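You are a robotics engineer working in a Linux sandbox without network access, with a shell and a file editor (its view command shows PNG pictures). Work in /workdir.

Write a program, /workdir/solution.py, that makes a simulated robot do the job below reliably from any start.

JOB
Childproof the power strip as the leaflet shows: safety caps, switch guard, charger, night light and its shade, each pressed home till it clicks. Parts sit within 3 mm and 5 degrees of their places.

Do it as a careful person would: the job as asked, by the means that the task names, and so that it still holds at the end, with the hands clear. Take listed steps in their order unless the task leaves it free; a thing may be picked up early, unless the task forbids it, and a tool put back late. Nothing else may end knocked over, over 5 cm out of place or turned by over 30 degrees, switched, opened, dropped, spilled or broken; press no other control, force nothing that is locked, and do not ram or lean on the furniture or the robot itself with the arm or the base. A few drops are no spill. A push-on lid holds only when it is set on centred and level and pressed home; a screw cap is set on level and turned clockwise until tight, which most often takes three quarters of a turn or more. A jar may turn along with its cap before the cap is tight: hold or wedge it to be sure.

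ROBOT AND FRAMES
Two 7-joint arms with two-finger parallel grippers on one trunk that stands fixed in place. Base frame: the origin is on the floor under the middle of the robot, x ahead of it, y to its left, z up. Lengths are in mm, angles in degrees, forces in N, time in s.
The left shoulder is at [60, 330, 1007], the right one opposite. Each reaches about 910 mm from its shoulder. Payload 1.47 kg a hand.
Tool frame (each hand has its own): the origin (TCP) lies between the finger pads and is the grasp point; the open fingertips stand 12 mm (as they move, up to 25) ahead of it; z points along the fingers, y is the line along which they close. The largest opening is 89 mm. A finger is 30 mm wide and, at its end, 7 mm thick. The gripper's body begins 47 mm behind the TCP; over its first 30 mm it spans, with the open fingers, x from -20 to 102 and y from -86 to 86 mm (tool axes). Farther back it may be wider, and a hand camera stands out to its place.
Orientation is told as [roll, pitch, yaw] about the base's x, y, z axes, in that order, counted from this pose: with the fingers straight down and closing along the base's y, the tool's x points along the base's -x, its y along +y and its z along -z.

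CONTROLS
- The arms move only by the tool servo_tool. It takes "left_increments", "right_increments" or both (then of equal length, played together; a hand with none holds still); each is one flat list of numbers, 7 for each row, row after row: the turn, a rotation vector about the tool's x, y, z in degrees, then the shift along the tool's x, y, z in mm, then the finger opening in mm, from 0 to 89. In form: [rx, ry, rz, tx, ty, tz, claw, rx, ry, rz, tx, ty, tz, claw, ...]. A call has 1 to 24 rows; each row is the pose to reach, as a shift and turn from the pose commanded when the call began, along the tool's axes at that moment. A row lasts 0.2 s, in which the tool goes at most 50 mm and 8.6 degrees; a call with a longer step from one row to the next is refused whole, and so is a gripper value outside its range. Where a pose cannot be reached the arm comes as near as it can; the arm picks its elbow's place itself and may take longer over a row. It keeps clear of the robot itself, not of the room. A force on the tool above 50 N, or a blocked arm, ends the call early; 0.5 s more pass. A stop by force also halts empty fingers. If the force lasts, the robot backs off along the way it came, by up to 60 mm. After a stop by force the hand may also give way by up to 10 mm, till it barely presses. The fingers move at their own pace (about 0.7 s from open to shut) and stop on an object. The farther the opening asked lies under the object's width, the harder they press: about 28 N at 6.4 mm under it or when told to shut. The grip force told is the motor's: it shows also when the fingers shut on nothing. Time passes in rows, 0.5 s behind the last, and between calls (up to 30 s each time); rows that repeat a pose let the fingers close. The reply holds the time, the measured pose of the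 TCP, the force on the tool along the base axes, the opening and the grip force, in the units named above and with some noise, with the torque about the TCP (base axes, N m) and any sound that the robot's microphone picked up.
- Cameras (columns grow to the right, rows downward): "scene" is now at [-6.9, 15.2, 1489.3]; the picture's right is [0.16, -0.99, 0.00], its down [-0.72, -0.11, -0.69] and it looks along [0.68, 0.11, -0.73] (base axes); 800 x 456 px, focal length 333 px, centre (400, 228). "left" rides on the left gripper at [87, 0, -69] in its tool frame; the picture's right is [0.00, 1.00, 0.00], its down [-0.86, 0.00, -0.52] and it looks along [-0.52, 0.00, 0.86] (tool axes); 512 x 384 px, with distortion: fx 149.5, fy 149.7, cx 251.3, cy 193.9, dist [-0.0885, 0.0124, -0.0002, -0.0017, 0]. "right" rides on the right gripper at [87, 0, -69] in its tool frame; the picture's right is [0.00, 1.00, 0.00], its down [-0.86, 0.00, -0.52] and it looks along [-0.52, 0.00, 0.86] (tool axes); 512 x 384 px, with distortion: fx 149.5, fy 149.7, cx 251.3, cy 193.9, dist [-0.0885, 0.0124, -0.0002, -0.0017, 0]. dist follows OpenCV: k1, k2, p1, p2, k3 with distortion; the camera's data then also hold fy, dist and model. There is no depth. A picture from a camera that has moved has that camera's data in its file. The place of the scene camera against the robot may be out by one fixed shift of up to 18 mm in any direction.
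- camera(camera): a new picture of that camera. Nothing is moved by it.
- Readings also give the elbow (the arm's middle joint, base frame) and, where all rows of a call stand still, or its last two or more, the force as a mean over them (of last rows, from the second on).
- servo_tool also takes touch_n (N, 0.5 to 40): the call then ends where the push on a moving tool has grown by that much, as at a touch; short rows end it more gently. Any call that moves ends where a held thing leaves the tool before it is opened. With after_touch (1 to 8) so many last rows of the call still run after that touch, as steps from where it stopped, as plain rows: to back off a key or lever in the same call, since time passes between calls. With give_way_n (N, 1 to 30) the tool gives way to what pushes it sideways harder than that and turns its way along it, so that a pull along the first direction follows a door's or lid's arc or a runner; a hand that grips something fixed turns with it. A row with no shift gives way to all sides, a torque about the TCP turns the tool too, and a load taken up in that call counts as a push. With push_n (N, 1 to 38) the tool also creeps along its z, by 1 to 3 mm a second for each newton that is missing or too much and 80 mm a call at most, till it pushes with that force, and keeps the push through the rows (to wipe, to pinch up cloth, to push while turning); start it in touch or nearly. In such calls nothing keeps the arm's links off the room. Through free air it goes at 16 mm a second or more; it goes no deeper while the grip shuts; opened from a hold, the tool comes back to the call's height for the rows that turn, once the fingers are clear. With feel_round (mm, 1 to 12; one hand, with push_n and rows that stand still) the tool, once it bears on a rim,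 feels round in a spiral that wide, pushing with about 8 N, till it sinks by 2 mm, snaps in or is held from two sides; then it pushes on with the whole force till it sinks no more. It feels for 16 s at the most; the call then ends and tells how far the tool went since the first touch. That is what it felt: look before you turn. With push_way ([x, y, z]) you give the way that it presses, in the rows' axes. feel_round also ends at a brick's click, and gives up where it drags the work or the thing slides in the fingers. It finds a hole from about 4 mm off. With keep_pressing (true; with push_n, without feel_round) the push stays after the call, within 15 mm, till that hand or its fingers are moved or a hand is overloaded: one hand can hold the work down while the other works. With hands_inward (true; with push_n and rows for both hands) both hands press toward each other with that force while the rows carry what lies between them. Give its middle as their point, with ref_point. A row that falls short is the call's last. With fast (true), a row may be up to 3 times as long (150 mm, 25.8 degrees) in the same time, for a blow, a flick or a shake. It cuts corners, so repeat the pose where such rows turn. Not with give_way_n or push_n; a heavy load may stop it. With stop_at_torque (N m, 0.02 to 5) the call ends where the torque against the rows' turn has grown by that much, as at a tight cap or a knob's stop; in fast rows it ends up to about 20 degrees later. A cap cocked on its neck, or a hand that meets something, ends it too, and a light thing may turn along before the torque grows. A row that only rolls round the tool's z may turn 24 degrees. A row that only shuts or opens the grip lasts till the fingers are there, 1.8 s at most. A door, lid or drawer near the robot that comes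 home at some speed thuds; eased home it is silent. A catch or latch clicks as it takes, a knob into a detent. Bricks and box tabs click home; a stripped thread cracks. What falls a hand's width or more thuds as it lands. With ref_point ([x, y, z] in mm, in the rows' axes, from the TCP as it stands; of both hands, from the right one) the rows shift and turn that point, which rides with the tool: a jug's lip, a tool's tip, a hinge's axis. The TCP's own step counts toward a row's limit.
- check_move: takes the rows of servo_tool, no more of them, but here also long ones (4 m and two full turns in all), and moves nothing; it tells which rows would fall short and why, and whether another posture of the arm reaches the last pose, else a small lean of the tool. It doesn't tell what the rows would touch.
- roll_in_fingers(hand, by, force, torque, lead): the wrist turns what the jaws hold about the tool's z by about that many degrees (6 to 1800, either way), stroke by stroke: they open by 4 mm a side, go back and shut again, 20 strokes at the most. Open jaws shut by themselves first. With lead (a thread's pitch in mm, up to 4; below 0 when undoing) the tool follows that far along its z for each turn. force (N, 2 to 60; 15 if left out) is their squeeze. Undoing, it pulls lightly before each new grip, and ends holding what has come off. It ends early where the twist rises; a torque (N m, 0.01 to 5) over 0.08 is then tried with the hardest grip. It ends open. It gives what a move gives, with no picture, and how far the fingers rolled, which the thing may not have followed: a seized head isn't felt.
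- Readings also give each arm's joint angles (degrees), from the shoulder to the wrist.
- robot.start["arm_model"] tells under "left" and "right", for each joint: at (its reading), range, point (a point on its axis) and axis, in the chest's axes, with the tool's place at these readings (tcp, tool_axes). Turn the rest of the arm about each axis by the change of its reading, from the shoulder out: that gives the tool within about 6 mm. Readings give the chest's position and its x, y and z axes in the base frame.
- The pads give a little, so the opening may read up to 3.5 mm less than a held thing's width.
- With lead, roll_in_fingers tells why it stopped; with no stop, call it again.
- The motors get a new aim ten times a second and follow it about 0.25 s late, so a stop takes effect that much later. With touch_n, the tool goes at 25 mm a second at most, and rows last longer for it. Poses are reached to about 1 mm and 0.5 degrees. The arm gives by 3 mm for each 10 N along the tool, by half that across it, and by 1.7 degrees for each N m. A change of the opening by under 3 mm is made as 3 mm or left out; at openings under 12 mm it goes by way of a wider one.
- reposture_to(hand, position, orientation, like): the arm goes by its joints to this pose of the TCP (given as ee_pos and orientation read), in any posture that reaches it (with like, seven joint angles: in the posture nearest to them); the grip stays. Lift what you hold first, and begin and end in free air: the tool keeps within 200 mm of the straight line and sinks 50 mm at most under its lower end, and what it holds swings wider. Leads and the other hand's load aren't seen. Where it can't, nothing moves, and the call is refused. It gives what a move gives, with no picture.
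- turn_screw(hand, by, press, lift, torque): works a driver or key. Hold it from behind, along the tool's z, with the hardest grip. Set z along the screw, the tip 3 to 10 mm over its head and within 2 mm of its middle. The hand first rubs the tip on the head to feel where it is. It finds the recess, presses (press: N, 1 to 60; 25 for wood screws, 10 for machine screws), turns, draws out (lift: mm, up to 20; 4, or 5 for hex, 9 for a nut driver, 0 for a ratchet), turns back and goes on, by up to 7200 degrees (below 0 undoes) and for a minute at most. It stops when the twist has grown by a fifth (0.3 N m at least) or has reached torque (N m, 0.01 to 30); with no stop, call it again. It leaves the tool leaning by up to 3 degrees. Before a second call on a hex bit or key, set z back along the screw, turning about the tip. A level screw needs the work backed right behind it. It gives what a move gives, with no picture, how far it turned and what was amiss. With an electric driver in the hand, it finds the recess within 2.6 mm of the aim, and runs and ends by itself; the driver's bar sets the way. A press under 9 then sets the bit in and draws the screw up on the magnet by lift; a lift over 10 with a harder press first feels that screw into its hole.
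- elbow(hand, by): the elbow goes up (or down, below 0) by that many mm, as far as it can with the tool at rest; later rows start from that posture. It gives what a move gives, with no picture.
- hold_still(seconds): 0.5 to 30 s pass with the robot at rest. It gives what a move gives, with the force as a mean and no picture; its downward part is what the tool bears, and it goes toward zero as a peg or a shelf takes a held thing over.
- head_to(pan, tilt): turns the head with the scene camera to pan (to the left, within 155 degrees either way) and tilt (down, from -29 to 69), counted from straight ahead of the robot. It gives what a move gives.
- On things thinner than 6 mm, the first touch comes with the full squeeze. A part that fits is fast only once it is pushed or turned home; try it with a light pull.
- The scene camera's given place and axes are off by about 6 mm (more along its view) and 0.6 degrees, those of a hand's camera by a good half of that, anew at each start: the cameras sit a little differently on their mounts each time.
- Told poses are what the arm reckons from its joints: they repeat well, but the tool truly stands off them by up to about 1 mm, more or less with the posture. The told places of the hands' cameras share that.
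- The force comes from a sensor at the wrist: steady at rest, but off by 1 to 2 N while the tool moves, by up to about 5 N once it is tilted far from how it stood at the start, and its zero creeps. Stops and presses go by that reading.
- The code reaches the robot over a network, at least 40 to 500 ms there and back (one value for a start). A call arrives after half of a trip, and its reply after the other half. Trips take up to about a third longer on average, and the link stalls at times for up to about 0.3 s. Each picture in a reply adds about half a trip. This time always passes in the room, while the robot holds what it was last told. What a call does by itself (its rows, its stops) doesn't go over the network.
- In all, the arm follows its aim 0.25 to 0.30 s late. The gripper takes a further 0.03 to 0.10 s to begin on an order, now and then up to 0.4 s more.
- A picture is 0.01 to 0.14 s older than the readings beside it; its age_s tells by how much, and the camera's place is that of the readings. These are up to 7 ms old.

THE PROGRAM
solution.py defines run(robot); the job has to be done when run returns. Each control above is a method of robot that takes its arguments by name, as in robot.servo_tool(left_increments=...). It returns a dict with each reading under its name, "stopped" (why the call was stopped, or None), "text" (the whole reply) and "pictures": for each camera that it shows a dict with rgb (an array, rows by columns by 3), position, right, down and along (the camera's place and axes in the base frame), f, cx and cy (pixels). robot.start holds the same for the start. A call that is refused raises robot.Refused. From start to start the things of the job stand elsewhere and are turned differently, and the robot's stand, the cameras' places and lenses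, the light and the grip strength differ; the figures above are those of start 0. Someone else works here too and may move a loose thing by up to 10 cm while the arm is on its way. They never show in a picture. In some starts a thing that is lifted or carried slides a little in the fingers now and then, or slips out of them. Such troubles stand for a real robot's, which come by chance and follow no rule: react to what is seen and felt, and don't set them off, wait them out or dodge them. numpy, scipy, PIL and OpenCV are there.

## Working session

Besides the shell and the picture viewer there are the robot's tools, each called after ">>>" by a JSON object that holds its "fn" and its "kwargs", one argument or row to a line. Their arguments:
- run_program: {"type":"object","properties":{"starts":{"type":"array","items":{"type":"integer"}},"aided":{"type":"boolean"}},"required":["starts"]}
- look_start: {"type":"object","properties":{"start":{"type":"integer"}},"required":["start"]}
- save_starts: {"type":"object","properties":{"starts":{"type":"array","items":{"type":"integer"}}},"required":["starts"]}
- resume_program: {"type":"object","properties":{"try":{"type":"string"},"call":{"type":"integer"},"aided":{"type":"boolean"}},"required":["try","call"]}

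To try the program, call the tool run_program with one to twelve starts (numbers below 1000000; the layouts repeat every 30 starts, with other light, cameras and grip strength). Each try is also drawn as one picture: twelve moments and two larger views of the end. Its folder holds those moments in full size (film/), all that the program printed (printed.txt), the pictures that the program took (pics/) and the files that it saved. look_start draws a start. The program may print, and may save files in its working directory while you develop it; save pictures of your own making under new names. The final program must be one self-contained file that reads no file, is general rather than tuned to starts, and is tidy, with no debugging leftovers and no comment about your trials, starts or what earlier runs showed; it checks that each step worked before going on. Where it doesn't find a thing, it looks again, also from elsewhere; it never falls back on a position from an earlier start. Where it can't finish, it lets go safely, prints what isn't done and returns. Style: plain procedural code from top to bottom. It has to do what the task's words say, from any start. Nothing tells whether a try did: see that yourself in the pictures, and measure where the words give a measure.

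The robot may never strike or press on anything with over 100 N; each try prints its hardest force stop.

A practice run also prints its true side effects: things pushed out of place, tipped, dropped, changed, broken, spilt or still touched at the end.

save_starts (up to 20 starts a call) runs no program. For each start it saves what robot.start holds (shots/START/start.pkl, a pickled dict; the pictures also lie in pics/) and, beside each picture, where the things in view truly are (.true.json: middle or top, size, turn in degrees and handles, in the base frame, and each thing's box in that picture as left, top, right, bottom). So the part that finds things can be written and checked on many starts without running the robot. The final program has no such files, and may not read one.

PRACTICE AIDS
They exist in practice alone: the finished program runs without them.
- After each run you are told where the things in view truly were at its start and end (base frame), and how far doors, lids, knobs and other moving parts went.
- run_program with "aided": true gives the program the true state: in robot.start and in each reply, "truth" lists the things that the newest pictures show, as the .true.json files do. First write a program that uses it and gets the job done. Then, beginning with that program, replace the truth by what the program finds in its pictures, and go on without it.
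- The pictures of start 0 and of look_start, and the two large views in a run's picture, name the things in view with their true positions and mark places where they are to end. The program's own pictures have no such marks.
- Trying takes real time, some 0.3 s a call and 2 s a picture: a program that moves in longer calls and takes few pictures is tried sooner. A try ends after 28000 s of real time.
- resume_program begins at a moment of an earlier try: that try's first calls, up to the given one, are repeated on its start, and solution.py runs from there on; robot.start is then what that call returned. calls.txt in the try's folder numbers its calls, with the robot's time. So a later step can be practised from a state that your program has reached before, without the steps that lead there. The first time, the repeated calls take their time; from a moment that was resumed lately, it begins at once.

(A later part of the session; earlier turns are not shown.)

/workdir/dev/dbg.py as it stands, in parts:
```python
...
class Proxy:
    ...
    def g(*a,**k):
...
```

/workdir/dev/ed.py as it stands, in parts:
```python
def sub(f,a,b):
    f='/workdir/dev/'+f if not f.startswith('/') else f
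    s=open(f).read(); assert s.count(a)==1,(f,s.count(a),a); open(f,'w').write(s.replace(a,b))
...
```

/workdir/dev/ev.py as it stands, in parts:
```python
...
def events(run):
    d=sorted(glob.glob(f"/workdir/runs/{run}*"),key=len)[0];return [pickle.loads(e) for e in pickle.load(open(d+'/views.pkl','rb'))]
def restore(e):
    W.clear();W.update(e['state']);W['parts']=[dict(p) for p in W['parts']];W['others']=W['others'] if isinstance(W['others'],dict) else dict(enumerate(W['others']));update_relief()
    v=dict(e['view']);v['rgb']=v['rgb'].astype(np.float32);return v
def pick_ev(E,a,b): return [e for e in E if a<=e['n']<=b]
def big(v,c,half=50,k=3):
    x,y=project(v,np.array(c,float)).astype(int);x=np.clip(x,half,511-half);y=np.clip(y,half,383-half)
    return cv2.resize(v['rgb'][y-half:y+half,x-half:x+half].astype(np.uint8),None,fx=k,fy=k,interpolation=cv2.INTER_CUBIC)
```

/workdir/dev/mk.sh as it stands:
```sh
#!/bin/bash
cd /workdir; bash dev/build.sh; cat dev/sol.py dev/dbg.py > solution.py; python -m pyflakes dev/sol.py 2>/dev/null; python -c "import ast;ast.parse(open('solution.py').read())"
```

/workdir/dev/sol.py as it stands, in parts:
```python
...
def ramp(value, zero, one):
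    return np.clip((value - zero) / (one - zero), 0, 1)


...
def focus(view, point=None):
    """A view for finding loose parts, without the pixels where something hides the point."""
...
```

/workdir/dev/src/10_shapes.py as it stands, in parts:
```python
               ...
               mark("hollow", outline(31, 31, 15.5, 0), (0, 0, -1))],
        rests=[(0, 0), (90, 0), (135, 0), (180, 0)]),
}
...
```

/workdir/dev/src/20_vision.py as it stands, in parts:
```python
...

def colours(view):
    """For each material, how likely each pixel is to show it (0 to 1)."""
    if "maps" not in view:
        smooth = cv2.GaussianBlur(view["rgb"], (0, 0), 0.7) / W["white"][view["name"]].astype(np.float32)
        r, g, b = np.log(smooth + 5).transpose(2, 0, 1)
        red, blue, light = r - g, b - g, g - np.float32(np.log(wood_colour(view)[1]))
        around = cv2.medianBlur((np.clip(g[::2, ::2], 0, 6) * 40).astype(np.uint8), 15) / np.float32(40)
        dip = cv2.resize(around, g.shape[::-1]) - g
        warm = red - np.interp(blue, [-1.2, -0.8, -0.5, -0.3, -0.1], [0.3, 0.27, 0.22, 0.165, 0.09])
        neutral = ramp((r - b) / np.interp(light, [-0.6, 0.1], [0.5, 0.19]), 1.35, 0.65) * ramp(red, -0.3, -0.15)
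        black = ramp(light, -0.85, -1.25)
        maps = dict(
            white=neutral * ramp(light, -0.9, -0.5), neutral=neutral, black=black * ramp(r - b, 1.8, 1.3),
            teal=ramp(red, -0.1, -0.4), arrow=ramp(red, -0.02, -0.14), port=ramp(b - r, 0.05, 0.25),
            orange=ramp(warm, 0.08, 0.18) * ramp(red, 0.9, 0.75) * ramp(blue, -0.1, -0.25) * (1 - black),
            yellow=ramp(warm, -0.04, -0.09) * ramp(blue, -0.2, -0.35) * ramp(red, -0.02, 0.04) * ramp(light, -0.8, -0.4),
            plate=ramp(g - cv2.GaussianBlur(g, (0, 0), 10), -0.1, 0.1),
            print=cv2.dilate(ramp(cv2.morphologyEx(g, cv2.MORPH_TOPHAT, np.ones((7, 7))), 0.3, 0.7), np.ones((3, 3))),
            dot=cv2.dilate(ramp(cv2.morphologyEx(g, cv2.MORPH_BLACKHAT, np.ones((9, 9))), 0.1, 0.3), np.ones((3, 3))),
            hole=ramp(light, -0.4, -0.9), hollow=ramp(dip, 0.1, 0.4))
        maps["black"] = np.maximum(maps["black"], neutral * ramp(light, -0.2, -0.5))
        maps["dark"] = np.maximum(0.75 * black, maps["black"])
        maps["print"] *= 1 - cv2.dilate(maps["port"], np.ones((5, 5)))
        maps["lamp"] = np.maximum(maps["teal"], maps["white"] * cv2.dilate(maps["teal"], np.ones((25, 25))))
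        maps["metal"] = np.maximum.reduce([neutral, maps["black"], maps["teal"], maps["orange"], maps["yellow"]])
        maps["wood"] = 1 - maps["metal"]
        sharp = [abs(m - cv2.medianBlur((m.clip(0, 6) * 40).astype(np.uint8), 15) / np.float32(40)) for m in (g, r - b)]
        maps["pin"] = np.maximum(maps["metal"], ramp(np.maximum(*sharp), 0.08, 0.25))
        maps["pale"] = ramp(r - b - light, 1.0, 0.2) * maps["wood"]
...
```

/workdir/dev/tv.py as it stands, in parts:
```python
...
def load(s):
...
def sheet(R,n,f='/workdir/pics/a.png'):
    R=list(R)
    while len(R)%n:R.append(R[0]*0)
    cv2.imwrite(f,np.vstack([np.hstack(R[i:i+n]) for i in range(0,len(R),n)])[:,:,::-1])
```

```bash
cd /workdir/dev && cat ev.py tv.py reg.py lg.sh sm.sh lr.sh ed.py t24.py t32.py; ls ../runs | tail -30
```

```text
from tv import *
import glob
def events(run):
    d=sorted(glob.glob(f"/workdir/runs/{run}*"),key=len)[0];return [pickle.loads(e) for e in pickle.load(open(d+'/views.pkl','rb'))]
def restore(e):
    W.clear();W.update(e['state']);W['parts']=[dict(p) for p in W['parts']];W['others']=W['others'] if isinstance(W['others'],dict) else dict(enumerate(W['others']));update_relief()
    v=dict(e['view']);v['rgb']=v['rgb'].astype(np.float32);return v
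def pick_ev(E,a,b): return [e for e in E if a<=e['n']<=b]
def big(v,c,half=50,k=3):
    x,y=project(v,np.array(c,float)).astype(int);x=np.clip(x,half,511-half);y=np.clip(y,half,383-half)
    return cv2.resize(v['rgb'][y-half:y+half,x-half:x+half].astype(np.uint8),None,fx=k,fy=k,interpolation=cv2.INTER_CUBIC)
import sys,glob,pickle,time;sys.path.insert(0,'/workdir/dev')
from sol import *
import sol
np.set_printoptions(precision=2,suppress=True,linewidth=200)
def toolpose(st,h): 
    T=np.eye(4);T[:3,:3]=Rotation.from_euler('xyz',st[h+'_orientation'],degrees=True).as_matrix();T=T@DOWN;T[:3,3]=st[h+'_ee_pos'];return T
def load(s):
    D=pickle.load(open(f'/workdir/runs/008_start{s}/data.pkl','rb'))
    W.clear();W.update(table=740.,mount={k:np.eye(4) for k in('scene','left','right')},white={})
    V=[]
    for l in D['L']:
        h=l['cam'];v=make_view(h,l['pic']) if h=='scene' else make_view(h,l['pic'],toolpose(l['state'],h),l['state'][h+'_grip_width'])
        v['tag']=l['tag'];V.append(v)
    for h in W['mount']:
        c=np.median([wood_colour(v) for v in V if v['name']==h and v['tag'] in('scene','survey')],0)/[1.21,1,.66];W['white'][h]=c/c[1]
    return V,D['T']
def labels(v):
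    m=colours(v);im=np.zeros(v['rgb'].shape)
    for k,c in dict(white=(255,255,255),black=(90,0,140),teal=(0,200,200),orange=(255,120,0),yellow=(255,255,0),wood=(60,45,25)).items(): im+=m[k][...,None]*c
    return (im.clip(0,255)*(.5+.5*v['clear'][...,None])).astype(np.uint8)
STARTS=[0,1,3,7,13,16,19,21,24,28]
if __name__=='__main__':
    R=[]
    for s in(1,13,24,28):
        V,T=load(s);print(W['white']);S=[v for v in V if v['tag']=='survey']
        R.append(np.hstack([S[3]['rgb'][:260].astype(np.uint8),labels(S[3])[:260],labels(S[6])[:260]]))
    cv2.imwrite('pics/a.png',np.vstack(R)[:,:,::-1])
def prep(s):
    V,T=load(s)
    S=[v for v in V if v['tag'] in('scene','survey')]
    sc,W['strip']=find_strip(S)
    near=[v for v in V if v['tag']=='cal' or v['tag']=='survey' and norm(v['told'][:3,3]-W['strip'][:3,3])<300]
    calibrate(near)
    for h in W['mount']: balance(h,[v for v in V if v['name']==h and v['tag'] in('scene','survey','cal')])
    for v in V: v.pop('maps',None)
    return V,T
def full(s):
    import os
    V,T=prep(s);f=f'/tmp/layb{s}.pkl'
    if not os.path.exists(f):
        S=[v for v in V if v['tag']=='survey'];pickle.dump((find_boards(S),find_bin(S)|find_leaflet(S)),open(f,'wb'))
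    W['boards'],W['others']=pickle.load(open(f,'rb'));W['ground']=relief();W['top']=find_top([v for v in V if v['tag']=='survey']);W['parts']=[]
    return V,T
CZ=dict(cap=-4.5,light=9.5,charger=11,guard=9,shade=16.5)
def overlay(v,kind,T,half=40,k=2):
    x,y=project(v,middle(kind,T)).astype(int);x=np.clip(x,half,511-half);y=np.clip(y,half,383-half)
    im=v['rgb']*(.6+.4*v['clear'][...,None])/W['white'][v['name']];im=im[y-half:y+half,x-half:x+half];im=(im*200/np.percentile(im,97)).clip(0,255).astype(np.uint8)
    im=cv2.resize(im,None,fx=k,fy=k,interpolation=cv2.INTER_CUBIC)
    for d in paint(v,[(PARTS[kind]['shape'],T)],(0,0),(512,384))[1][1:]:
        cv2.polylines(im,[(((d[3]-[x-half,y-half]+.5)*k-.5)*16).astype(np.int32)],True,(255,0,255) if PARTS[kind]["shape"][d[4]][2] is not None else (255,0,0),1,cv2.LINE_AA,4)
    return im
def sheet(R,n,f='/workdir/pics/a.png'):
    R=list(R)
    while len(R)%n:R.append(R[0]*0)
    cv2.imwrite(f,np.vstack([np.hstack(R[i:i+n]) for i in range(0,len(R),n)])[:,:,::-1])
# recognition regression over the logged inspections:  reg.py [kind] [-v]
from ev import *
import os
from multiprocessing import Pool
def cases(d):
    E=[pickle.loads(e) for e in pickle.load(open(d+'/views.pkl','rb'))];lines=open(d+'/log.txt').read().split('\n');out=[];a=None
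    import re
    for l in lines:
        m=re.match(r' *\S+ c(\d+) +inspect (\w+)',l)
        if m: a=(int(m[1]),m[2])
        m=re.match(r' *\S+ c(\d+) +>inspect \w+ \w+@\[(.*?)\]',l)
        if m:
            es=[e for e in E if a[0]<e['n']<=int(m[1])];c=np.array(m[2].split(),float)
            tt=[[t for t in e['truth'] if t['name'].endswith(a[1]) and norm(c-t['centre'])<25] for e in es]
            if es and tt[-1]:
                es=[e for e,t in zip(es,tt) if t and norm(np.subtract(t[0]['centre'],tt[-1][0]['centre']))<1.5]
                if not any(o[2]['centre']==tt[-1][0]['centre'] for o in out): out.append((a[1],es,tt[-1][0]))
    return out
def work(d):
    res=[]
    for k,es,t in cases(d):
        if KINDS and k not in KINDS: continue
        vs=[restore(e) for e in es[:4]];c=np.array(t['centre'],float)+[3,-3,4];vs=[focus(v,c) for v in vs]
        P,q,lead=recognise(vs,k,guesses(vs,k,c))
        e=carry(P,(0,0,CZ[k]))-t['centre'];per=PARTS[k]['symmetry'];dy=(np.degrees(np.arctan2(P[1,0],P[0,0]))-t['yaw']+per/2)%per-per/2
        bad=norm(e)>2.3 or abs(tilt(P)-t['tilt'])>4 or (abs(dy)>3 and abs(P[2,0])<.93)
        res.append((bad,k,q,lead,f"{os.path.basename(d)}:{es[0]['n']}-{es[-1]['n']} {k} n{len(vs)} {e.round(1)} tilt {t['tilt']}/{tilt(P):.0f} dy {dy:.0f} q {q:.2f} lead {min(lead,999):.0f}",[overlay(v,k,P,45,2) for v in vs[:2]],norm(e)))
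    return res
KINDS=[a for a in sys.argv[1:] if a in PARTS]
if __name__=='__main__':
    runs=[a for a in sys.argv[1:] if a[0]=='0'] or ['01[789]','0[2-9]']
    ds=[d for r in runs for d in sorted(glob.glob(f'/workdir/runs/{r}*')) if os.path.exists(d+'/views.pkl')]
    R=sum(Pool(2).map(work,ds,1),[]);ims=[]
    for r in R:
        if r[0] or r[2]<.5 or r[3]<80 or '-v' in sys.argv: print('BAD' if r[0] else '   ',r[4]);ims+=(r[5]*2)[:2]
    for k in PARTS:
        rr=[r for r in R if r[1]==k]
        if rr: print(k,len(rr),'bad',sum(r[0] for r in rr),'q %.2f err %.2f'%(np.mean([r[2] for r in rr]),np.mean([r[6] for r in rr])))
    if ims: sheet(ims[:48],8)
#!/bin/bash
# lg.sh RUN [grep-pattern]: compact log
for d in /workdir/runs/$1*; do echo "== $d"; grep -v '^ *[0-9.]* c[0-9]* *\. ' $d/log.txt | grep -v ' pick $\|>lower\|>recognise\|>relocate_strip True [01]\.[0789]\|>has_moved False\| inspect [a-z]*$\|>find_strip\|>calibrate\| survey $' | sed 's/^ *[0-9.]* //; s/  */ /g; s/believed //' | cut -c1-${2:-170}; done
#!/bin/bash
# sm.sh RUN: only the notable lines
for d in /workdir/runs/$1*; do echo "== $(basename $d)"; python3 - $d <<'P'
import sys,re
for l in open(sys.argv[1]+'/log.txt'):
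    l=re.sub(' +',' ',l.strip());s=l.split(' ',1)[-1];show=False
    if re.search(r'Traceback|Error|File "|FAILED|DROPPED|MOVED|pick False|install False|inspect False|has_moved True|search|NONE|BED|relocate_strip (False|True 0\.[456])|passed its limit|blocked|no way (left|right)|thud|sure False|STUCK',l): show=True
    m=re.search(r'>(inspect|take_view).*?ERR\[(.*?)\] dy(\S+) dt(\S+)',l)
    if m:
        e=[abs(float(x)) for x in m[2].split()];t=int(re.search(r' t(\d+) ',l)[1])
        if max(e)>2.2 or abs(int(m[4]))>2 or abs(int(m[3]))>2 and abs(t-90)>10: show=True
    m=re.search(r'\. (servo|repos) \w \{\} .* F \[(.*?)\] w (\S+)',l)
    if m and m[1]=='repos' and max(abs(float(x)) for x in m[2].split())>5: show=True
    if show: print(' ',s.replace('the force on the tool ','').replace('(the readings are from after the stop)','').replace('believed ','')[:165])
P
done
#!/bin/bash
# lr.sh RUN from to : raw log between calls
awk -v a=$2 -v b=$3 '{n=substr($2,2)+0} n>=a && n<=b' /workdir/runs/$1/log.txt | sed 's/^ *[0-9.]* //; s/  */ /g; s/the force on the tool changed by as much as was asked/TOUCH/; s/ ([a-z]* hand)//' | cut -c1-${4:-200}
def sub(f,a,b):
    f='/workdir/dev/'+f if not f.startswith('/') else f
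    s=open(f).read(); assert s.count(a)==1,(f,s.count(a),a); open(f,'w').write(s.replace(a,b))
def deffn(f,name,text):
    """replace a top-level function"""
    import re
    f='/workdir/dev/'+f;s=open(f).read()
    m=re.search(r'^(@functools.cache\n)?def '+name+r'\(.*?(?=\n\n\n|\n*\Z)',s,re.S|re.M);assert m,name
    if text is None: s=s[:m.start()]+s[m.end():].lstrip('\n')
    else: s=s[:m.start()]+text.strip('\n')+s[m.end():]
    open(f,'w').write(s)
from ev import *
# t24.py run:a-b ... : crops of inspection views with the believed part
R=[]
for arg in sys.argv[1:]:
    run,r,k=arg.split(':');a,b=map(int,r.split('-'));E=pick_ev(events(run),a,b)
    for e in E[:8]:
        v=restore(e);tt=[t for t in e['truth'] if t['name'].endswith(k)];ps=[p for p in W['parts'] if p['kind']==k and p['seat'] is None]
        if not ps: continue
        p=min(ps,key=lambda p:norm(p['pose'][:3,3]-eye(v)[:3,3]));c=middle(k,p['pose']);f=focus(v,c)
        m=f['maps'];col=PARTS[k]['shape'][0][0]
        R.append(np.vstack([big(v,c,50,2),big(dict(v,rgb=np.dstack([m[col],m['pin'],m[col]*0])*255*(.4+.6*f['clear'][...,None])),c,50,2)]))
sheet(R,8)
from ev import *
R=[]
for run,ns in (('019_start32',(74,77)),('019_start36',(55,122,124)),('019_start44',(76,127,158,402,450))):
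    E=events(run)
    for n in ns:
        e=[e for e in E if e['n']<=n][-1];v=restore(e);tt=[t for t in e['truth'] if t['name'].endswith('cap') and t['centre'][2]>790]
        c=np.array(tt[0]['centre'],float);m=focus(v,c)['maps'];print(run,n,[(t['centre'],t['tilt']) for t in tt])
        R.append(np.vstack([big(v,c,75,2),big(dict(v,rgb=np.dstack([m['white'],m['arrow'],m['arrow']*0])*255),c,75,2)]))
sheet(R,5)
008_start16
008_start19
008_start21
008_start24
008_start28
008_start3
008_start7
009_start2
010_start2
011_start2
012_start2
013_start2
014_start2
015_start2
016_start2
017_start2
017_start5
018_start0
018_start1
018_start11
018_start3
018_start7
018_start9
019_start32
019_start36
019_start44
020_start36
020_start40
020_start44
020_start47
```

```bash
cd /workdir/dev && bash lg.sh 020_start44 170 | awk '/shade/ && !s {s=1} s' | tail -120
```

```text
c315 >plan NONE
c315 >plan_shunt BED left cost 0.3 lean 0>45 w40 to [554.4 473.6 781.9]
c322 >pick False charger@[626.3 -55. 817.3] y-106 t180 ERR[-5.7 3. 3.3] dy-174 dt90 w 56.0
c325 >find_parts ['charger', '0.58 charger@[635.6 -65.3 817.4] y-3 t180']
c329 >find_parts ['charger', '0.87 charger@[620.7 -59.3 817.3] y163 t180']
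c338 >inspect True charger@[637.4 -57.8 805.5] y72 t90 ERR[ 5.4 0.2 -8.5] dy4 dt0 q0.30 sure True views 4
c338 >plan STAND right cost 5.5 lean 45>45 w38 to [ 547.9 -232.4 766. ]
c347 >pick False charger@[637. -57.9 805.5] y71 t90 ERR[ 5. 0.1 -8.5] dy3 dt0 w 56.0
c351 >find_parts ['charger', '0.53 charger@[619.1 -48.4 817.4] y45 t180']
c357 >find_parts ['charger', '0.69 charger@[631.2 -30.8 806.4] y19 t90']
c361 >find_parts ['charger', '0.63 charger@[634. -63.4 817.4] y-147 t180']
c364 >find_parts ['charger', '0.51 charger@[625.8 -41.5 806.4] y-56 t90']
c366 >find_parts ['charger', '0.85 charger@[619.4 -59.8 824.6] y152 t176']
c368 >find_parts ['charger', '1.02 charger@[635.6 -54.3 810.2] y51 t97']
c370 >inspect True charger@[635. -53.2 811.3] y56 t96 ERR[-2. -0.2 0.3] dy-19 dt6 q0.61 sure True views 2
c370 >plan STAND right cost 6.5 lean 55>45 w40 to [ 585. -325.9 766. ]
c379 >pick True charger@[635. -53.2 811.3] y55 t96 ERR[-2. -0.2 0.3] dy-20 dt6 w 40.0
c379 put_down 
c382 >take_view held charger@[ 585.1 -326. 826.7] y25 t0 ERR[-1.9 1. -0.3] dy2 dt-7
c392 >inspect True charger@[ 587.6 -325.8 776.4] y24 t0 ERR[ 0.6 0.2 -0.6] dy0 dt0 q0.73 sure True views 2
c392 >plan GOAL right cost 1.1 lean 0>0 w38 to [544.7 -65.3 786.4]
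c401 >pick True charger@[ 587.5 -325.6 776.4] y24 t0 ERR[ 0.5 0.4 -0.6] dy0 dt0 w 38.0
c401 install [82. 34. 0.]
c403 >take_view held charger@[544.4 -65. 842.2] y167 t0 ERR[ 0.4 1. -0.8] dy1 dt0
c408 >install True
c419 >inspect True light@[600.6 378. 760.9] y-79 t90 ERR[-0.4 0. -0.1] dy5 dt0 q0.80 sure True views 4
c419 >plan STAND left cost 5.7 lean 45>45 w44 to [572. 262.2 766. ]
c428 >pick True light@[600.5 378.1 760.9] y-79 t90 ERR[-0.5 0.1 -0.1] dy5 dt0 w 43.9
c428 put_down 
c429 REFUSED reposture_to it found no way there; nothing moved
c437 >take_view held light@[571.4 261.9 825. ] y115 t0 ERR[-0.6 -0.1 0. ] dy0 dt0
c446 >inspect True light@[572.1 263.9 775.3] y115 t0 ERR[0.1 0.9 0.3] dy0 dt0 q0.77 sure True views 2
c446 >plan GOAL left cost 2.1 lean 15>15 w44 to [654.3 -90.4 786.4]
c455 >pick True light@[572.1 264. 775.3] y115 t0 ERR[0.1 1. 0.3] dy0 dt0 w 43.9
c456 TESTDROP light
c459 >still_held DROPPED
c467 >inspect True light@[579.4 -27. 815.3] y-58 t92 ERR[ 1.4 -0. 0.3] dy175 dt5 q0.57 sure True views 3
c467 >plan STAND right cost 7.0 lean 35>60 w42 to [ 585. -325.9 766. ]
c476 >pick True light@[579.4 -27. 815.3] y-58 t92 ERR[ 1.4 -0. 0.3] dy175 dt5 w 46.0
c476 put_down 
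c477 REFUSED reposture_to it found no way there; nothing moved
c485 >take_view held light@[ 585.1 -325.9 825.1] y115 t0 ERR[-1.9 3.1 -1.9] dy100 dt-4
c497 >inspect True light@[ 585.5 -325.9 775.4] y16 t0 ERR[0.5 1.1 0.4] dy1 dt0 q0.72 sure True views 2
c497 >plan GOAL right cost 1.4 lean 0>0 w44 to [654.3 -90.4 786.4]
c506 >pick True light@[ 585.7 -326.1 775.4] y16 t0 ERR[0.7 0.9 0.4] dy1 dt0 w 43.9
c506 install [-30. 34. 0.]
c508 >take_view held light@[654.8 -90.8 841.3] y167 t0 ERR[-0.2 1.2 0.3] dy1 dt0
c513 >install True
c520 >inspect True shade@[723.9 154.6 783.2] y5 t0 ERR[-0.1 0.6 1.2] dy0 dt0 q0.90 sure True views 2
c520 >plan GOAL left cost 3.1 lean 15>15 w42 to [654.2 -89.8 810.4]
c529 >pick True shade@[723.9 154.5 783.2] y5 t0 ERR[-0.1 0.5 1.2] dy0 dt0 w 41.6
c530 TESTDROP shade
c533 >still_held DROPPED
c540 >inspect True shade@[608.7 -38.4 806.6] y-98 t90 ERR[-4.3 2.6 -2.4] dy-0 dt66 q0.53 sure True views 2
c540 >plan STAND right cost 8.2 lean 30>60 w42 to [ 585. -325.9 766. ]
c549 >pick True shade@[608.8 -38.4 806.6] y-98 t90 ERR[-4.2 2.6 -2.4] dy0 dt66 w 43.2
c549 put_down 
c551 REFUSED reposture_to it found no way there; nothing moved
c558 >take_view held shade@[ 585.8 -326.4 832.4] y115 t0 ERR[1.8 0.6 4.4] dy0 dt-92
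c572 >inspect True shade@[ 580.6 -324.7 778.4] y-98 t140 ERR[-1.4 1.3 0.4] dy0 dt-1 q0.66 sure True views 3
c572 >plan NONE
c572 >plan_shunt BED right cost 1.0 lean 15>30 w43 to [ 527.2 -595.8 767.5]
c580 >pick True shade@[ 580.6 -324.8 778.4] y-98 t140 ERR[-1.4 1.2 0.4] dy0 dt-1 w 41.6
c580 put_down 
c581 REFUSED reposture_to it found no way there; nothing moved
c601 >inspect True shade@[ 494.9 -569. 755.6] y-4 t180 ERR[ 0.9 1. -1.4] dy-0 dt0 q0.71 sure True views 2
c601 >plan NONE
c601 >plan_shunt BED right cost 0.5 lean 0>45 w42 to [ 537.6 -512.6 770.1]
c609 >pick True shade@[ 494.7 -569.1 755.6] y-5 t180 ERR[ 0.7 0.9 -1.4] dy0 dt0 w 41.6
c609 put_down 
c625 >inspect True shade@[ 526. -506.6 758.5] y-129 t135 ERR[0. 1.4 0.5] dy0 dt1 q0.73 sure True views 4
c625 >plan NONE
c625 >plan_shunt BED right cost 0.8 lean 0>0 w42 to [ 523.1 -593.3 770.2]
c634 >pick True shade@[ 525.9 -506.8 758.5] y-129 t135 ERR[-0.1 1.2 0.5] dy-0 dt1 w 42.0
c634 put_down 
c646 >inspect True shade@[ 515.4 -584.3 758.3] y-141 t135 ERR[0.4 2.7 0.3] dy0 dt1 q0.73 sure True views 2
c646 >plan NONE
c646 >plan_shunt BED right cost 0.8 lean 0>45 w42 to [ 543.4 -511.9 761.2]
c655 >pick True shade@[ 515.4 -584.5 758.3] y-141 t135 ERR[0.4 2.5 0.3] dy0 dt1 w 42.8
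c655 put_down 
c667 >inspect True shade@[ 501.1 -496.2 755.8] y2 t180 ERR[ 0.1 1.8 -1.2] dy-0 dt0 q0.65 sure True views 2
c667 >plan NONE
c667 >plan_shunt BED right cost 0.5 lean 0>45 w42 to [ 538.3 -511.5 770.1]
c675 >pick True shade@[ 501. -496.5 755.8] y2 t180 ERR[ 0. 1.5 -1.2] dy-0 dt0 w 41.6
c675 put_down 
c687 >inspect True shade@[ 528.6 -502.9 758.2] y-127 t135 ERR[0.6 3.1 0.2] dy-0 dt1 q0.69 sure True views 2
c687 >plan NONE
c687 >plan_shunt BED right cost 0.8 lean 0>45 w42 to [ 541.1 -516. 761.2]
c696 >pick True shade@[ 528.7 -503. 758.2] y-127 t135 ERR[0.7 3. 0.2] dy-0 dt1 w 42.8
c696 put_down 
c707 >inspect True shade@[ 505.6 -489.8 755.6] y-6 t180 ERR[ 0.6 1.2 -1.4] dy-0 dt0 q0.65 sure True views 2
c707 >plan NONE
c707 >plan_shunt BED right cost 0.5 lean 0>45 w42 to [ 537.4 -512.9 770.1]
c716 >pick True shade@[ 505.5 -490.2 755.6] y-6 t180 ERR[ 0.5 0.8 -1.4] dy-0 dt0 w 41.6
c716 put_down 
c727 >inspect True shade@[ 517.5 -497. 755.7] y-3 t180 ERR[ 0.5 2. -1.3] dy0 dt0 q0.62 sure True views 2
c727 >plan NONE
c727 >plan_shunt BED right cost 0.5 lean 0>45 w42 to [ 537.8 -512.3 770.1]
c736 >pick True shade@[ 517.5 -497.3 755.7] y-3 t180 ERR[ 0.5 1.7 -1.3] dy0 dt0 w 41.6
c736 put_down 
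c747 >inspect True shade@[ 516.4 -496.9 755.5] y-3 t180 ERR[ 0.4 1.1 -1.5] dy0 dt0 q0.64 sure True views 2
c747 >plan NONE
c747 >plan_shunt BED right cost 0.5 lean 0>45 w42 to [ 537.8 -512.3 770.1]
c756 >pick True shade@[ 516.4 -497.2 755.5] y-3 t180 ERR[ 0.4 0.8 -1.5] dy0 dt0 w 41.6
c756 put_down 
c767 >inspect True shade@[ 517.1 -496.6 755.4] y3 t180 ERR[ 0.1 1.4 -1.6] dy0 dt0 q0.64 sure True views 2
c767 >plan NONE
c767 >plan_shunt BED right cost 0.5 lean 0>45 w42 to [ 538.4 -511.3 770.1]
c775 >pick True shade@[ 517. -496.8 755.4] y3 t180 ERR[ 0. 1.2 -1.6] dy0 dt0 w 41.2
c775 put_down 
c788 >inspect True shade@[ 530.4 -501.4 760.9] y-161 t90 ERR[1.4 4.6 2.9] dy0 dt-44 q0.48 sure True views 2
c788 >plan STAND right cost 6.3 lean 60>30 w42 to [ 585. -325.9 766. ]
c798 >pick True shade@[ 530.4 -501.5 760.9] y-160 t90 ERR[1.4 4.5 2.9] dy0 dt-44 w 44.5
c798 put_down 
c802 >take_view held shade@[ 585.3 -325.3 833. ] y145 t0 ERR[ 0.3 -4.3 2. ] dy0 dt-59
c812 >inspect True shade@[ 582.4 -319.6 783. ] y-165 t94 ERR[-0.6 0.4 1. ] dy0 dt-1 q0.87 sure True views 2
c812 >plan STAND right cost 6.4 lean 64>30 w42 to [ 585. -325.9 766. ]
c822 >pick True shade@[ 582.4 -319.5 783. ] y-165 t94 ERR[-0.6 0.5 1. ] dy0 dt-1 w 41.6
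c822 put_down 
c826 >take_view held shade@[ 585.5 -325.3 832.4] y145 t0 ERR[-1.5 -0.3 -0.6] dy0 dt-1
```

```bash
cd /workdir/dev && bash lg.sh 020_start36 150 | grep -n 'guard' | head -30; python - <<'P'
import json,glob,collections
C=collections.Counter()
for f in glob.glob('/workdir/shots/*/pics/*scene*.true.json'):
    d=json.load(open(f));d=d if isinstance(d,list) else d.get('things',d)
    for t in d:
        if any(k in t['name'] for k in('guard','shade')) and 'tilt' in t: C[t['name'],round(t['tilt']/10)*10]+=1
print(C)
P
```

```text
2:c36 >find_parts ['guard', '1.27 guard@[ 716.6 -237.8 775.2] y106 t0']
38:c156 >inspect True guard@[ 716. -237.5 774.9] y106 t0 ERR[-1. 0.5 -0.1] dy-1 dt0 q0.96 sure True views 2
40:c164 >pick True guard@[ 716.1 -237.6 774.9] y106 t0 ERR[-0.9 0.4 -0.1] dy-1 dt0 w 38.0
41:c166 TESTDROP guard
43:c172 >find_parts ['guard']
44:c172 >inspect False guard@[570.9 12.9 795.4] y0 t0 ERR[37.9 13.9 0.4] dy-35 dt-180 q0.96 sure True views 2
46:c199 >find_parts ['guard', '0.55 guard@[533.1 -2.1 795.1] y35 t179']
47:c201 >find_parts ['guard', '0.42 guard@[521.2 -11.5 796.5] y127 t89']
48:c209 >inspect True guard@[533.1 -1.7 794.9] y36 t4 ERR[ 0.1 -0.7 -0.1] dy1 dt-176 q0.41 sure True views 4
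50:c218 >pick True guard@[533.1 -1.6 794.9] y36 t4 ERR[ 0.1 -0.6 -0.1] dy1 dt-176 w 30.8
52:c220 >take_view held guard@[681.7 82.3 830.8] y20 t0 ERR[-0.3 -0.7 0.8] dy1 dt-176
53:c233 >take_view held guard@[682.5 84.4 830.6] y20 t1 ERR[-0.5 -0.6 -0.4] dy0 dt-178
54:c244 >take_view held guard@[682.3 83.9 830.1] y23 t1 ERR[ 0.3 -1.1 -0.9] dy0 dt-178
57:c257 >take_view held guard@[577. 333.7 825.6] y93 t0 ERR[ 1. -1.3 -0.4] dy-0 dt-179
58:c264 >find_parts ['guard', '0.27 guard@[571. 329.3 784.6] y-176 t84']
59:c272 >inspect True guard@[576.7 335.1 775.6] y93 t6 ERR[-0.3 0.1 0.6] dy0 dt-174 q0.34 sure True views 4
61:c281 >pick True guard@[576.7 335.1 775.6] y93 t6 ERR[-0.3 0.1 0.6] dy0 dt-174 w 30.8
63:c283 >take_view held guard@[682.1 83.1 829.9] y20 t0 ERR[ 0.1 -0.9 0.9] dy0 dt-174
64:c295 >take_view held guard@[683.1 83.4 830.8] y20 t1 ERR[ 0.1 -0.6 -0.2] dy0 dt-179
65:c307 >take_view held guard@[682.4 83.3 831.1] y23 t1 ERR[ 0.4 -0.7 -0.9] dy-0 dt-179
68:c321 >take_view held guard@[577.3 334.5 824.9] y93 t0 ERR[ 1.3 0.5 -0.1] dy0 dt-179
69:c328 >find_parts ['guard', '0.25 guard@[569.9 327.8 785.4] y4 t84']
70:c335 >inspect True guard@[576.4 333.2 775.5] y93 t1 ERR[-0.6 -0.8 0.5] dy0 dt-179 q0.34 sure True views 4
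72:c343 >pick True guard@[576.4 333.3 775.5] y94 t1 ERR[-0.6 -0.7 0.5] dy1 dt-179 w 30.0
74:c345 >take_view held guard@[680.9 83. 829.9] y20 t0 ERR[-0.1 0. 0.9] dy-0 dt-179
75:c357 >take_view held guard@[683. 82.8 830.3] y20 t1 ERR[-0. 0.8 0.3] dy0 dt-178
76:c369 >take_view held guard@[682.5 82.6 830.2] y23 t1 ERR[-0.5 0.6 0.2] dy0 dt-178
79:c381 >take_view held guard@[577.3 332.5 824.9] y93 t0 ERR[-0.7 -0.5 0.9] dy0 dt-179
80:c388 >find_parts ['guard']
81:c388 >inspect False guard@[577.5 333.8 775. ] y93 t0 ERR[-1.5 -0.2 0. ] dy-0 dt-180 q0.34 sure True views 4
Counter({('switch guard', 0): 30, ('night light shade', 0): 30})
```

```bash
cd /workdir/dev && cat > t35.py <<'P'
from ev import *
R=[];E=events('020_start36')
for e in pick_ev(E,168,210)[-7:]+pick_ev(E,150,157)[:1]+pick_ev(E,260,273)[:4]:
    v=restore(e);tt=[t for t in e['truth'] if t['name'].endswith('guard')]
    if not tt: continue
    c=np.array(tt[0]['centre'],float);m=focus(v,c)['maps']
    R.append(np.vstack([big(v,c,35,3),big(dict(v,rgb=np.dstack([m['orange'],m['hollow'],m['black']])*255),c,35,3)]))
sheet(R,6)
P
python t35.py
```

```text
(no output)
```

View /workdir/pics/a.png

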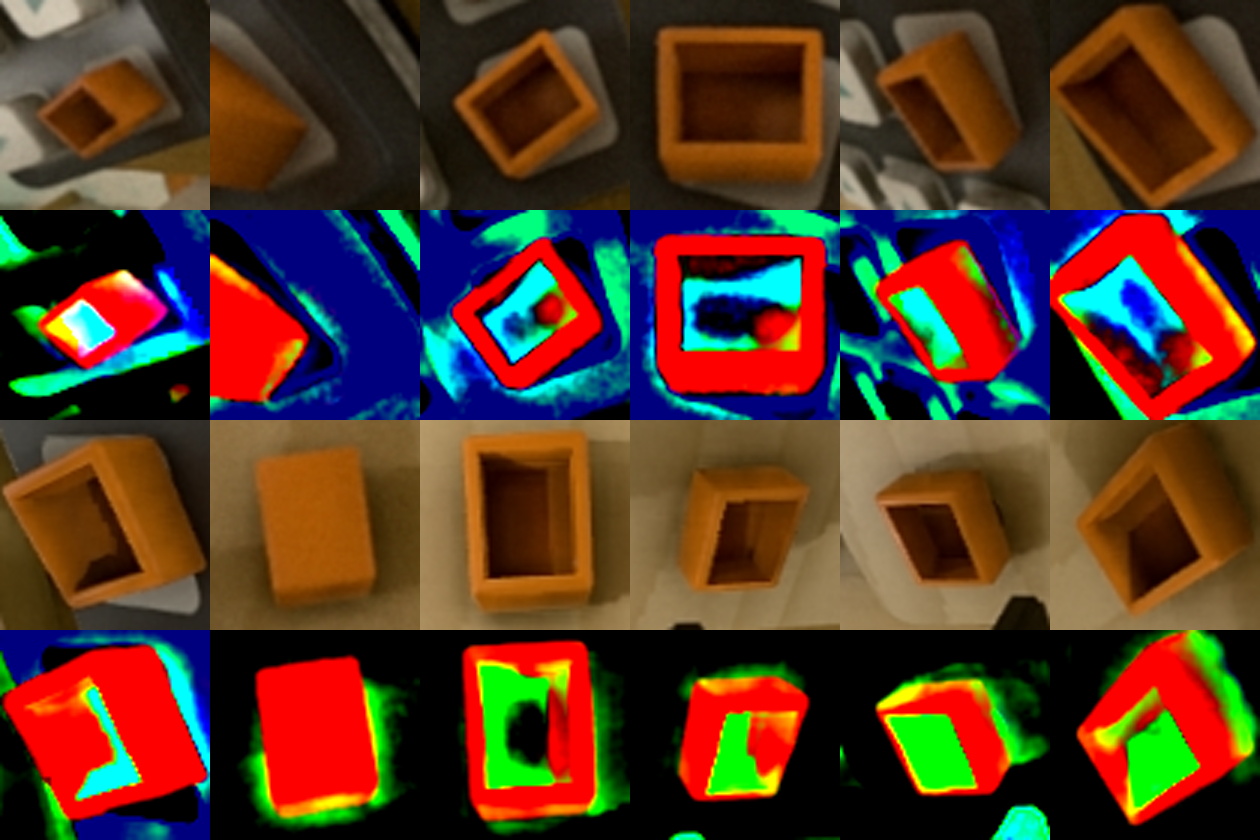

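```bash
cd /workdir/dev && python - <<'P'
from ed import *
sub('src/20_vision.py','''        around = cv2.medianBlur((np.clip(g[::2, ::2], 0, 6) * 40).astype(np.uint8), 15) / np.float32(40)
        dip = cv2.resize(around, g.shape[::-1]) - g
''','')
sub('src/20_vision.py','''            hole=ramp(light, -0.4, -0.9), hollow=ramp(dip, 0.1, 0.4))
''','''            hole=ramp(light, -0.4, -0.9))
        for material in ("orange", "yellow"):
            maps[material] = np.maximum(maps[material], enclosed(maps[material] > 0.5))
        shell = np.maximum(maps["orange"], maps["yellow"]) > 0.5
        maps["hollow"] = shell * ramp(cv2.morphologyEx(g * shell, cv2.MORPH_BLACKHAT, np.ones((45, 45))), 0.1, 0.35)
''')
sub('src/20_vision.py','''def colours(view):''','''def enclosed(mask):
    """The small areas that a mask surrounds."""
    closed = cv2.morphologyEx(np.uint8(mask), cv2.MORPH_CLOSE, np.ones((3, 3)))
    _, pieces, sizes, _ = cv2.connectedComponentsWithStats(1 - closed, connectivity=4)
    return cv2.dilate(np.uint8((pieces > 0) & (sizes[pieces, 4] < 3000)), np.ones((3, 3)))


def colours(view):''')
sub('src/10_shapes.py','rests=[(0, 0), (90, 0), (135, 0), (180, 0)]),','rests=[(angle, 0) for angle in (0, 25, 60, 90, 112, 135, 157, 180)]),')
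P
bash mk.sh; python t35.py; cp ../pics/a.png ../pics/b.png; time python reg.py guard shade
```

```text
BAD 019_start32:514-520 shade n3 [-0.1 -0.4  0.9] tilt 64/60 dy -0 q 0.87 lead 999
    020_start44:190-192 guard n2 [-0.6  1.1  0. ] tilt 90/90 dy 0 q 0.78 lead 13
    020_start44:537-540 shade n2 [-0.1  0.1  0.8] tilt 24/25 dy 0 q 0.82 lead 29
BAD 020_start44:642-646 shade n2 [ 1.   1.9 -0.8] tilt 134/143 dy 0 q 0.80 lead 999
BAD 020_start44:684-687 shade n2 [0.6 3.  0.2] tilt 134/135 dy -0 q 0.66 lead 372
BAD 020_start44:724-727 shade n2 [ 0.4  2.1 -1.1] tilt 180/180 dy 0 q 0.84 lead 593
BAD 020_start44:784-788 shade n2 [-1.1  1.9  0.8] tilt 134/134 dy 0 q 0.76 lead 383
BAD 020_start47:455-468 shade n4 [ -0.7 -10.4   0.9] tilt 64/60 dy 0 q 0.36 lead 193
BAD 020_start47:564-570 shade n3 [-3.   3.5  4.3] tilt 73/25 dy -0 q 0.54 lead 1
guard 23 bad 0 q 0.91 err 1.02
shade 36 bad 7 q 0.83 err 1.91
real	0m16.831s
user	0m29.169s
sys	0m1.815s
```

View /workdir/pics/b.png

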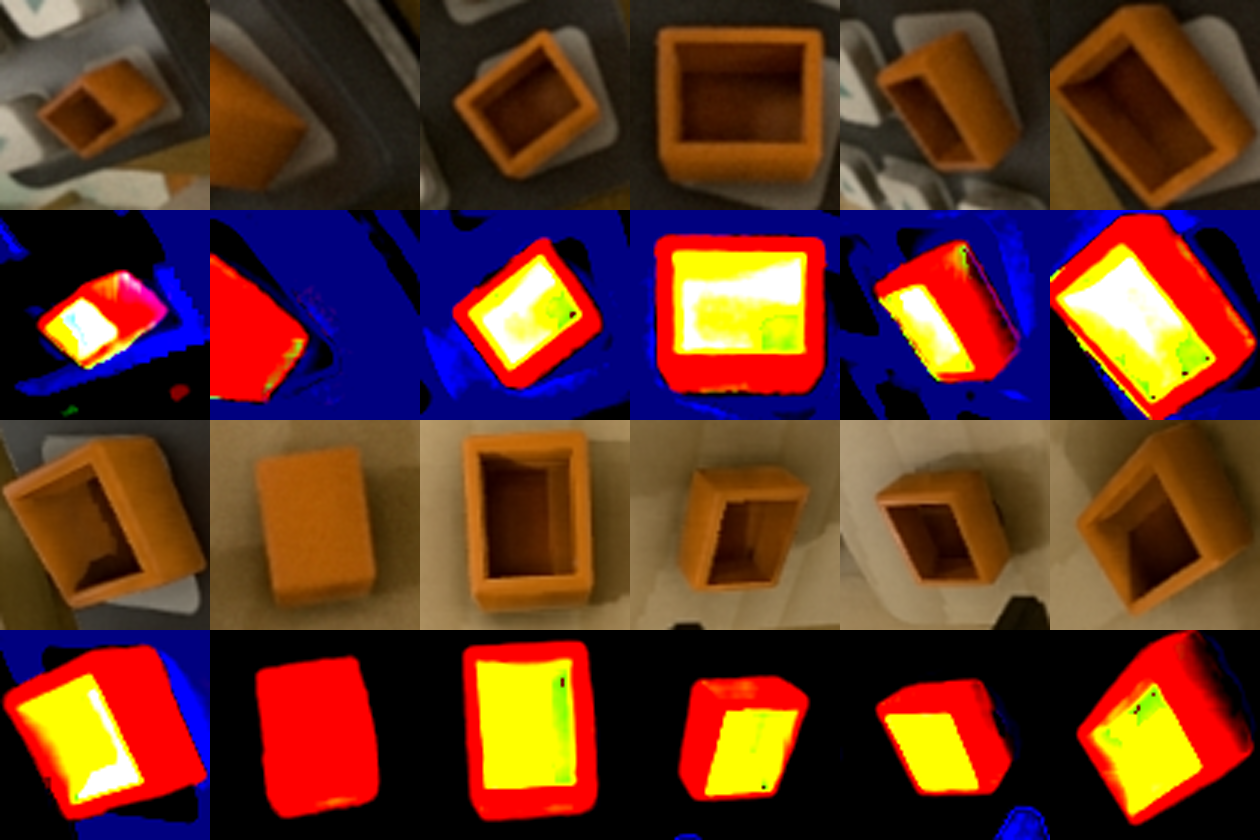

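View /workdir/pics/a.png

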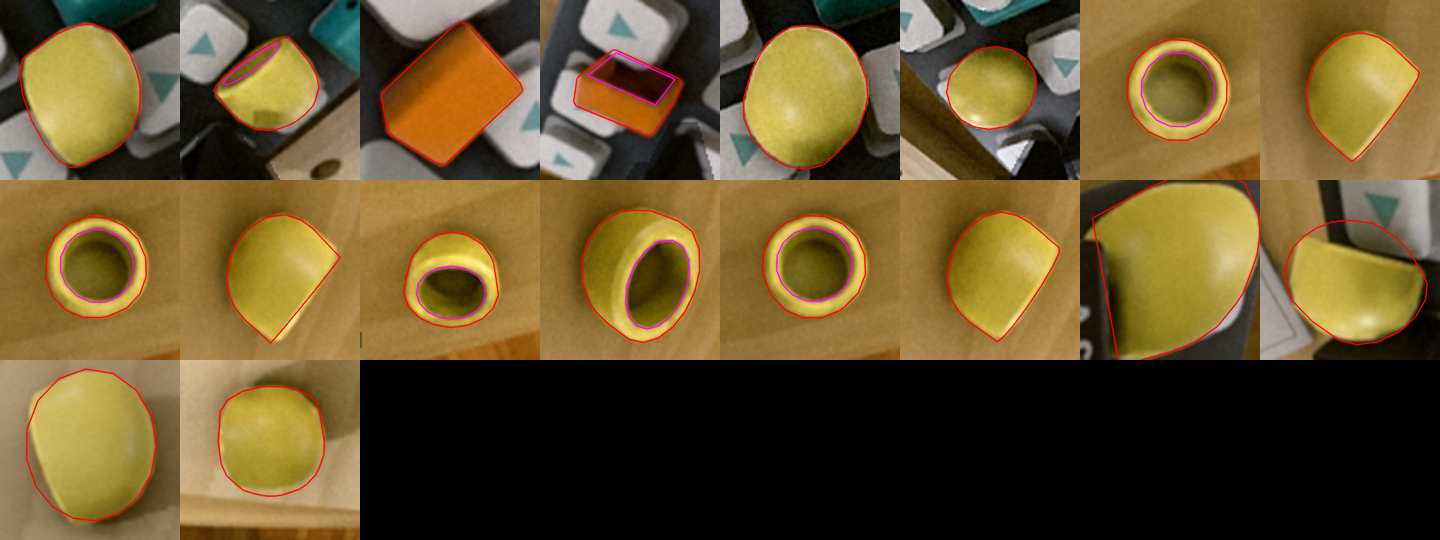

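```bash
cd /workdir/dev && bash lg.sh 020_start47 170 | awk '/TESTDROP shade/ && !s {s=1} s' | head -70; bash lr.sh 020_start47 170 184 220
```

```text
c383 TESTDROP shade
c386 >still_held DROPPED
c396 >find_parts ['shade', '0.54 shade@[789.3 49.6 756.5] y1 t0']
c398 >find_parts ['shade']
c398 >inspect False shade@[789.3 49.6 756.5] y1 t0 ERR[ 79.3 -8.4 -54.5] dy-0 dt-64 q0.54 sure False views 2
c398 search 
c424 >find_parts ['shade']
c424 search 
c452 >find_parts ['shade', '0.85 shade@[707.8 50.3 808. ] y-26 t90']
c458 >find_parts ['shade', '0.99 shade@[720.2 60.9 803. ] y-3 t0']
c468 >inspect True shade@[711.1 54.1 807.6] y149 t90 ERR[ 1.1 -3.9 -3.4] dy-0 dt26 q0.30 sure True views 4
c468 >plan NONE
c468 >plan_shunt BED left cost 0.8 lean 0>0 w42 to [520.5 592. 761.2]
c477 >pick True shade@[711.3 54.5 807.6] y149 t90 ERR[ 1.3 -3.5 -3.4] dy0 dt26 w 44.0
c477 put_down 
c495 >inspect True shade@[478.5 551.6 755.2] y3 t180 ERR[ 0.5 0.6 -1.8] dy0 dt0 q0.49 sure True views 4
c495 >plan NONE
c495 >plan_shunt BED left cost 0.5 lean 0>45 w42 to [537.7 512.4 770.1]
c504 >pick True shade@[478.5 551.7 755.2] y3 t180 ERR[ 0.5 0.7 -1.8] dy0 dt0 w 41.6
c504 put_down 
c518 >inspect True shade@[518. 499.2 755. ] y-4 t180 ERR[ 0. 0.2 -2. ] dy0 dt0 q0.46 sure True views 3
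c518 >plan NONE
c518 >plan_shunt BED left cost 0.5 lean 0>45 w42 to [538.5 511.1 770.1]
c527 >pick True shade@[518.1 499. 755. ] y-4 t180 ERR[ 0.1 0. -2. ] dy-0 dt0 w 41.6
c527 put_down 
c537 >inspect True shade@[525.9 509.8 761. ] y-43 t90 ERR[-0.1 -1.2 3. ] dy0 dt-44 q0.57 sure True views 2
c537 >plan STAND left cost 6.0 lean 60>30 w42 to [553.5 350.2 766. ]
c547 >pick True shade@[525.7 509.8 761. ] y-43 t90 ERR[-0.3 -1.2 3. ] dy0 dt-44 w 42.4
c547 put_down 
c549 REFUSED reposture_to it found no way there; nothing moved
c556 >take_view held shade@[553.9 349.8 832.9] y23 t0 ERR[-0.1 2.8 0.9] dy0 dt-45
c570 >inspect True shade@[554.9 343.2 783.5] y16 t74 ERR[ 0.9 -0.8 -0.5] dy0 dt1 q0.87 sure True views 3
c570 >plan GOAL left cost 5.9 lean 59>15 w42 to [597.3 107.7 810.4]
c579 >pick True shade@[554.8 343.2 783.5] y16 t74 ERR[ 0.8 -0.8 -0.5] dy0 dt1 w 41.6
c579 install [-30. 34. 24.]
c582 >take_view held shade@[597.5 107. 867.1] y-6 t0 ERR[ 0.5 -2. 2.1] dy-0 dt-1
c593 press_on_top 
c605 >press_on_top -0.8
c605 >install True
c171 . servo r {'touch_n': 4} [710.7, 29.4, 829.7] [-1.5, 15.5, 173.2] F [ 0.4 -0.1 0.6] w 0.0 15: TOUCH 
c171 >lower 6.6
c173 . servo r {} [710.9, 29.5, 829.7] [-1.7, 15.7, 173.2] F [-0.8 -1.5 6.2] w 0.0 
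c174 . servo r {} [710.8, 29.4, 829.7] [-1.9, 15.9, 173.1] F [-0.7 -0.8 8.6] w 0.0 
c175 . servo r {} [710.9, 29.4, 829.6] [-2.0, 16.0, 173.1] F [-1.3 -0.6 11.2] w 0.0 
c176 . servo r {} [711.0, 29.4, 829.5] [-2.1, 16.2, 173.1] F [-1.1 -0.9 14.5] w 0.0 
c177 . servo r {} [710.9, 29.4, 829.5] [-2.3, 16.4, 173.1] F [-0.1 0.2 16.9] w 0.0 
c178 . servo r {} [710.8, 29.6, 829.3] [-2.4, 16.6, 173.0] F [-0.2 -0.5 19.4] w 0.0 
c179 . servo r {} [710.8, 29.6, 829.2] [-2.6, 16.6, 173.0] F [-1.8 -0.7 22.6] w 0.0 
c180 . servo r {} [710.7, 29.8, 829.0] [-2.6, 16.8, 172.9] F [-0.9 -0.6 24.3] w 0.0 
c181 . servo r {} [709.9, 29.3, 825.1] [-2.7, 16.8, 172.9] F [0.2 0. 0.7] w 0.0 snap 1: the force on the tool passed its limit at 50 N (the readings are from after the stop) wrist [ 580.1 -19.3 1042.5] q [31.4, 53.9, -1.
c183 >press_on_top -0.0
c183 >install True
c183 inspect guard
```

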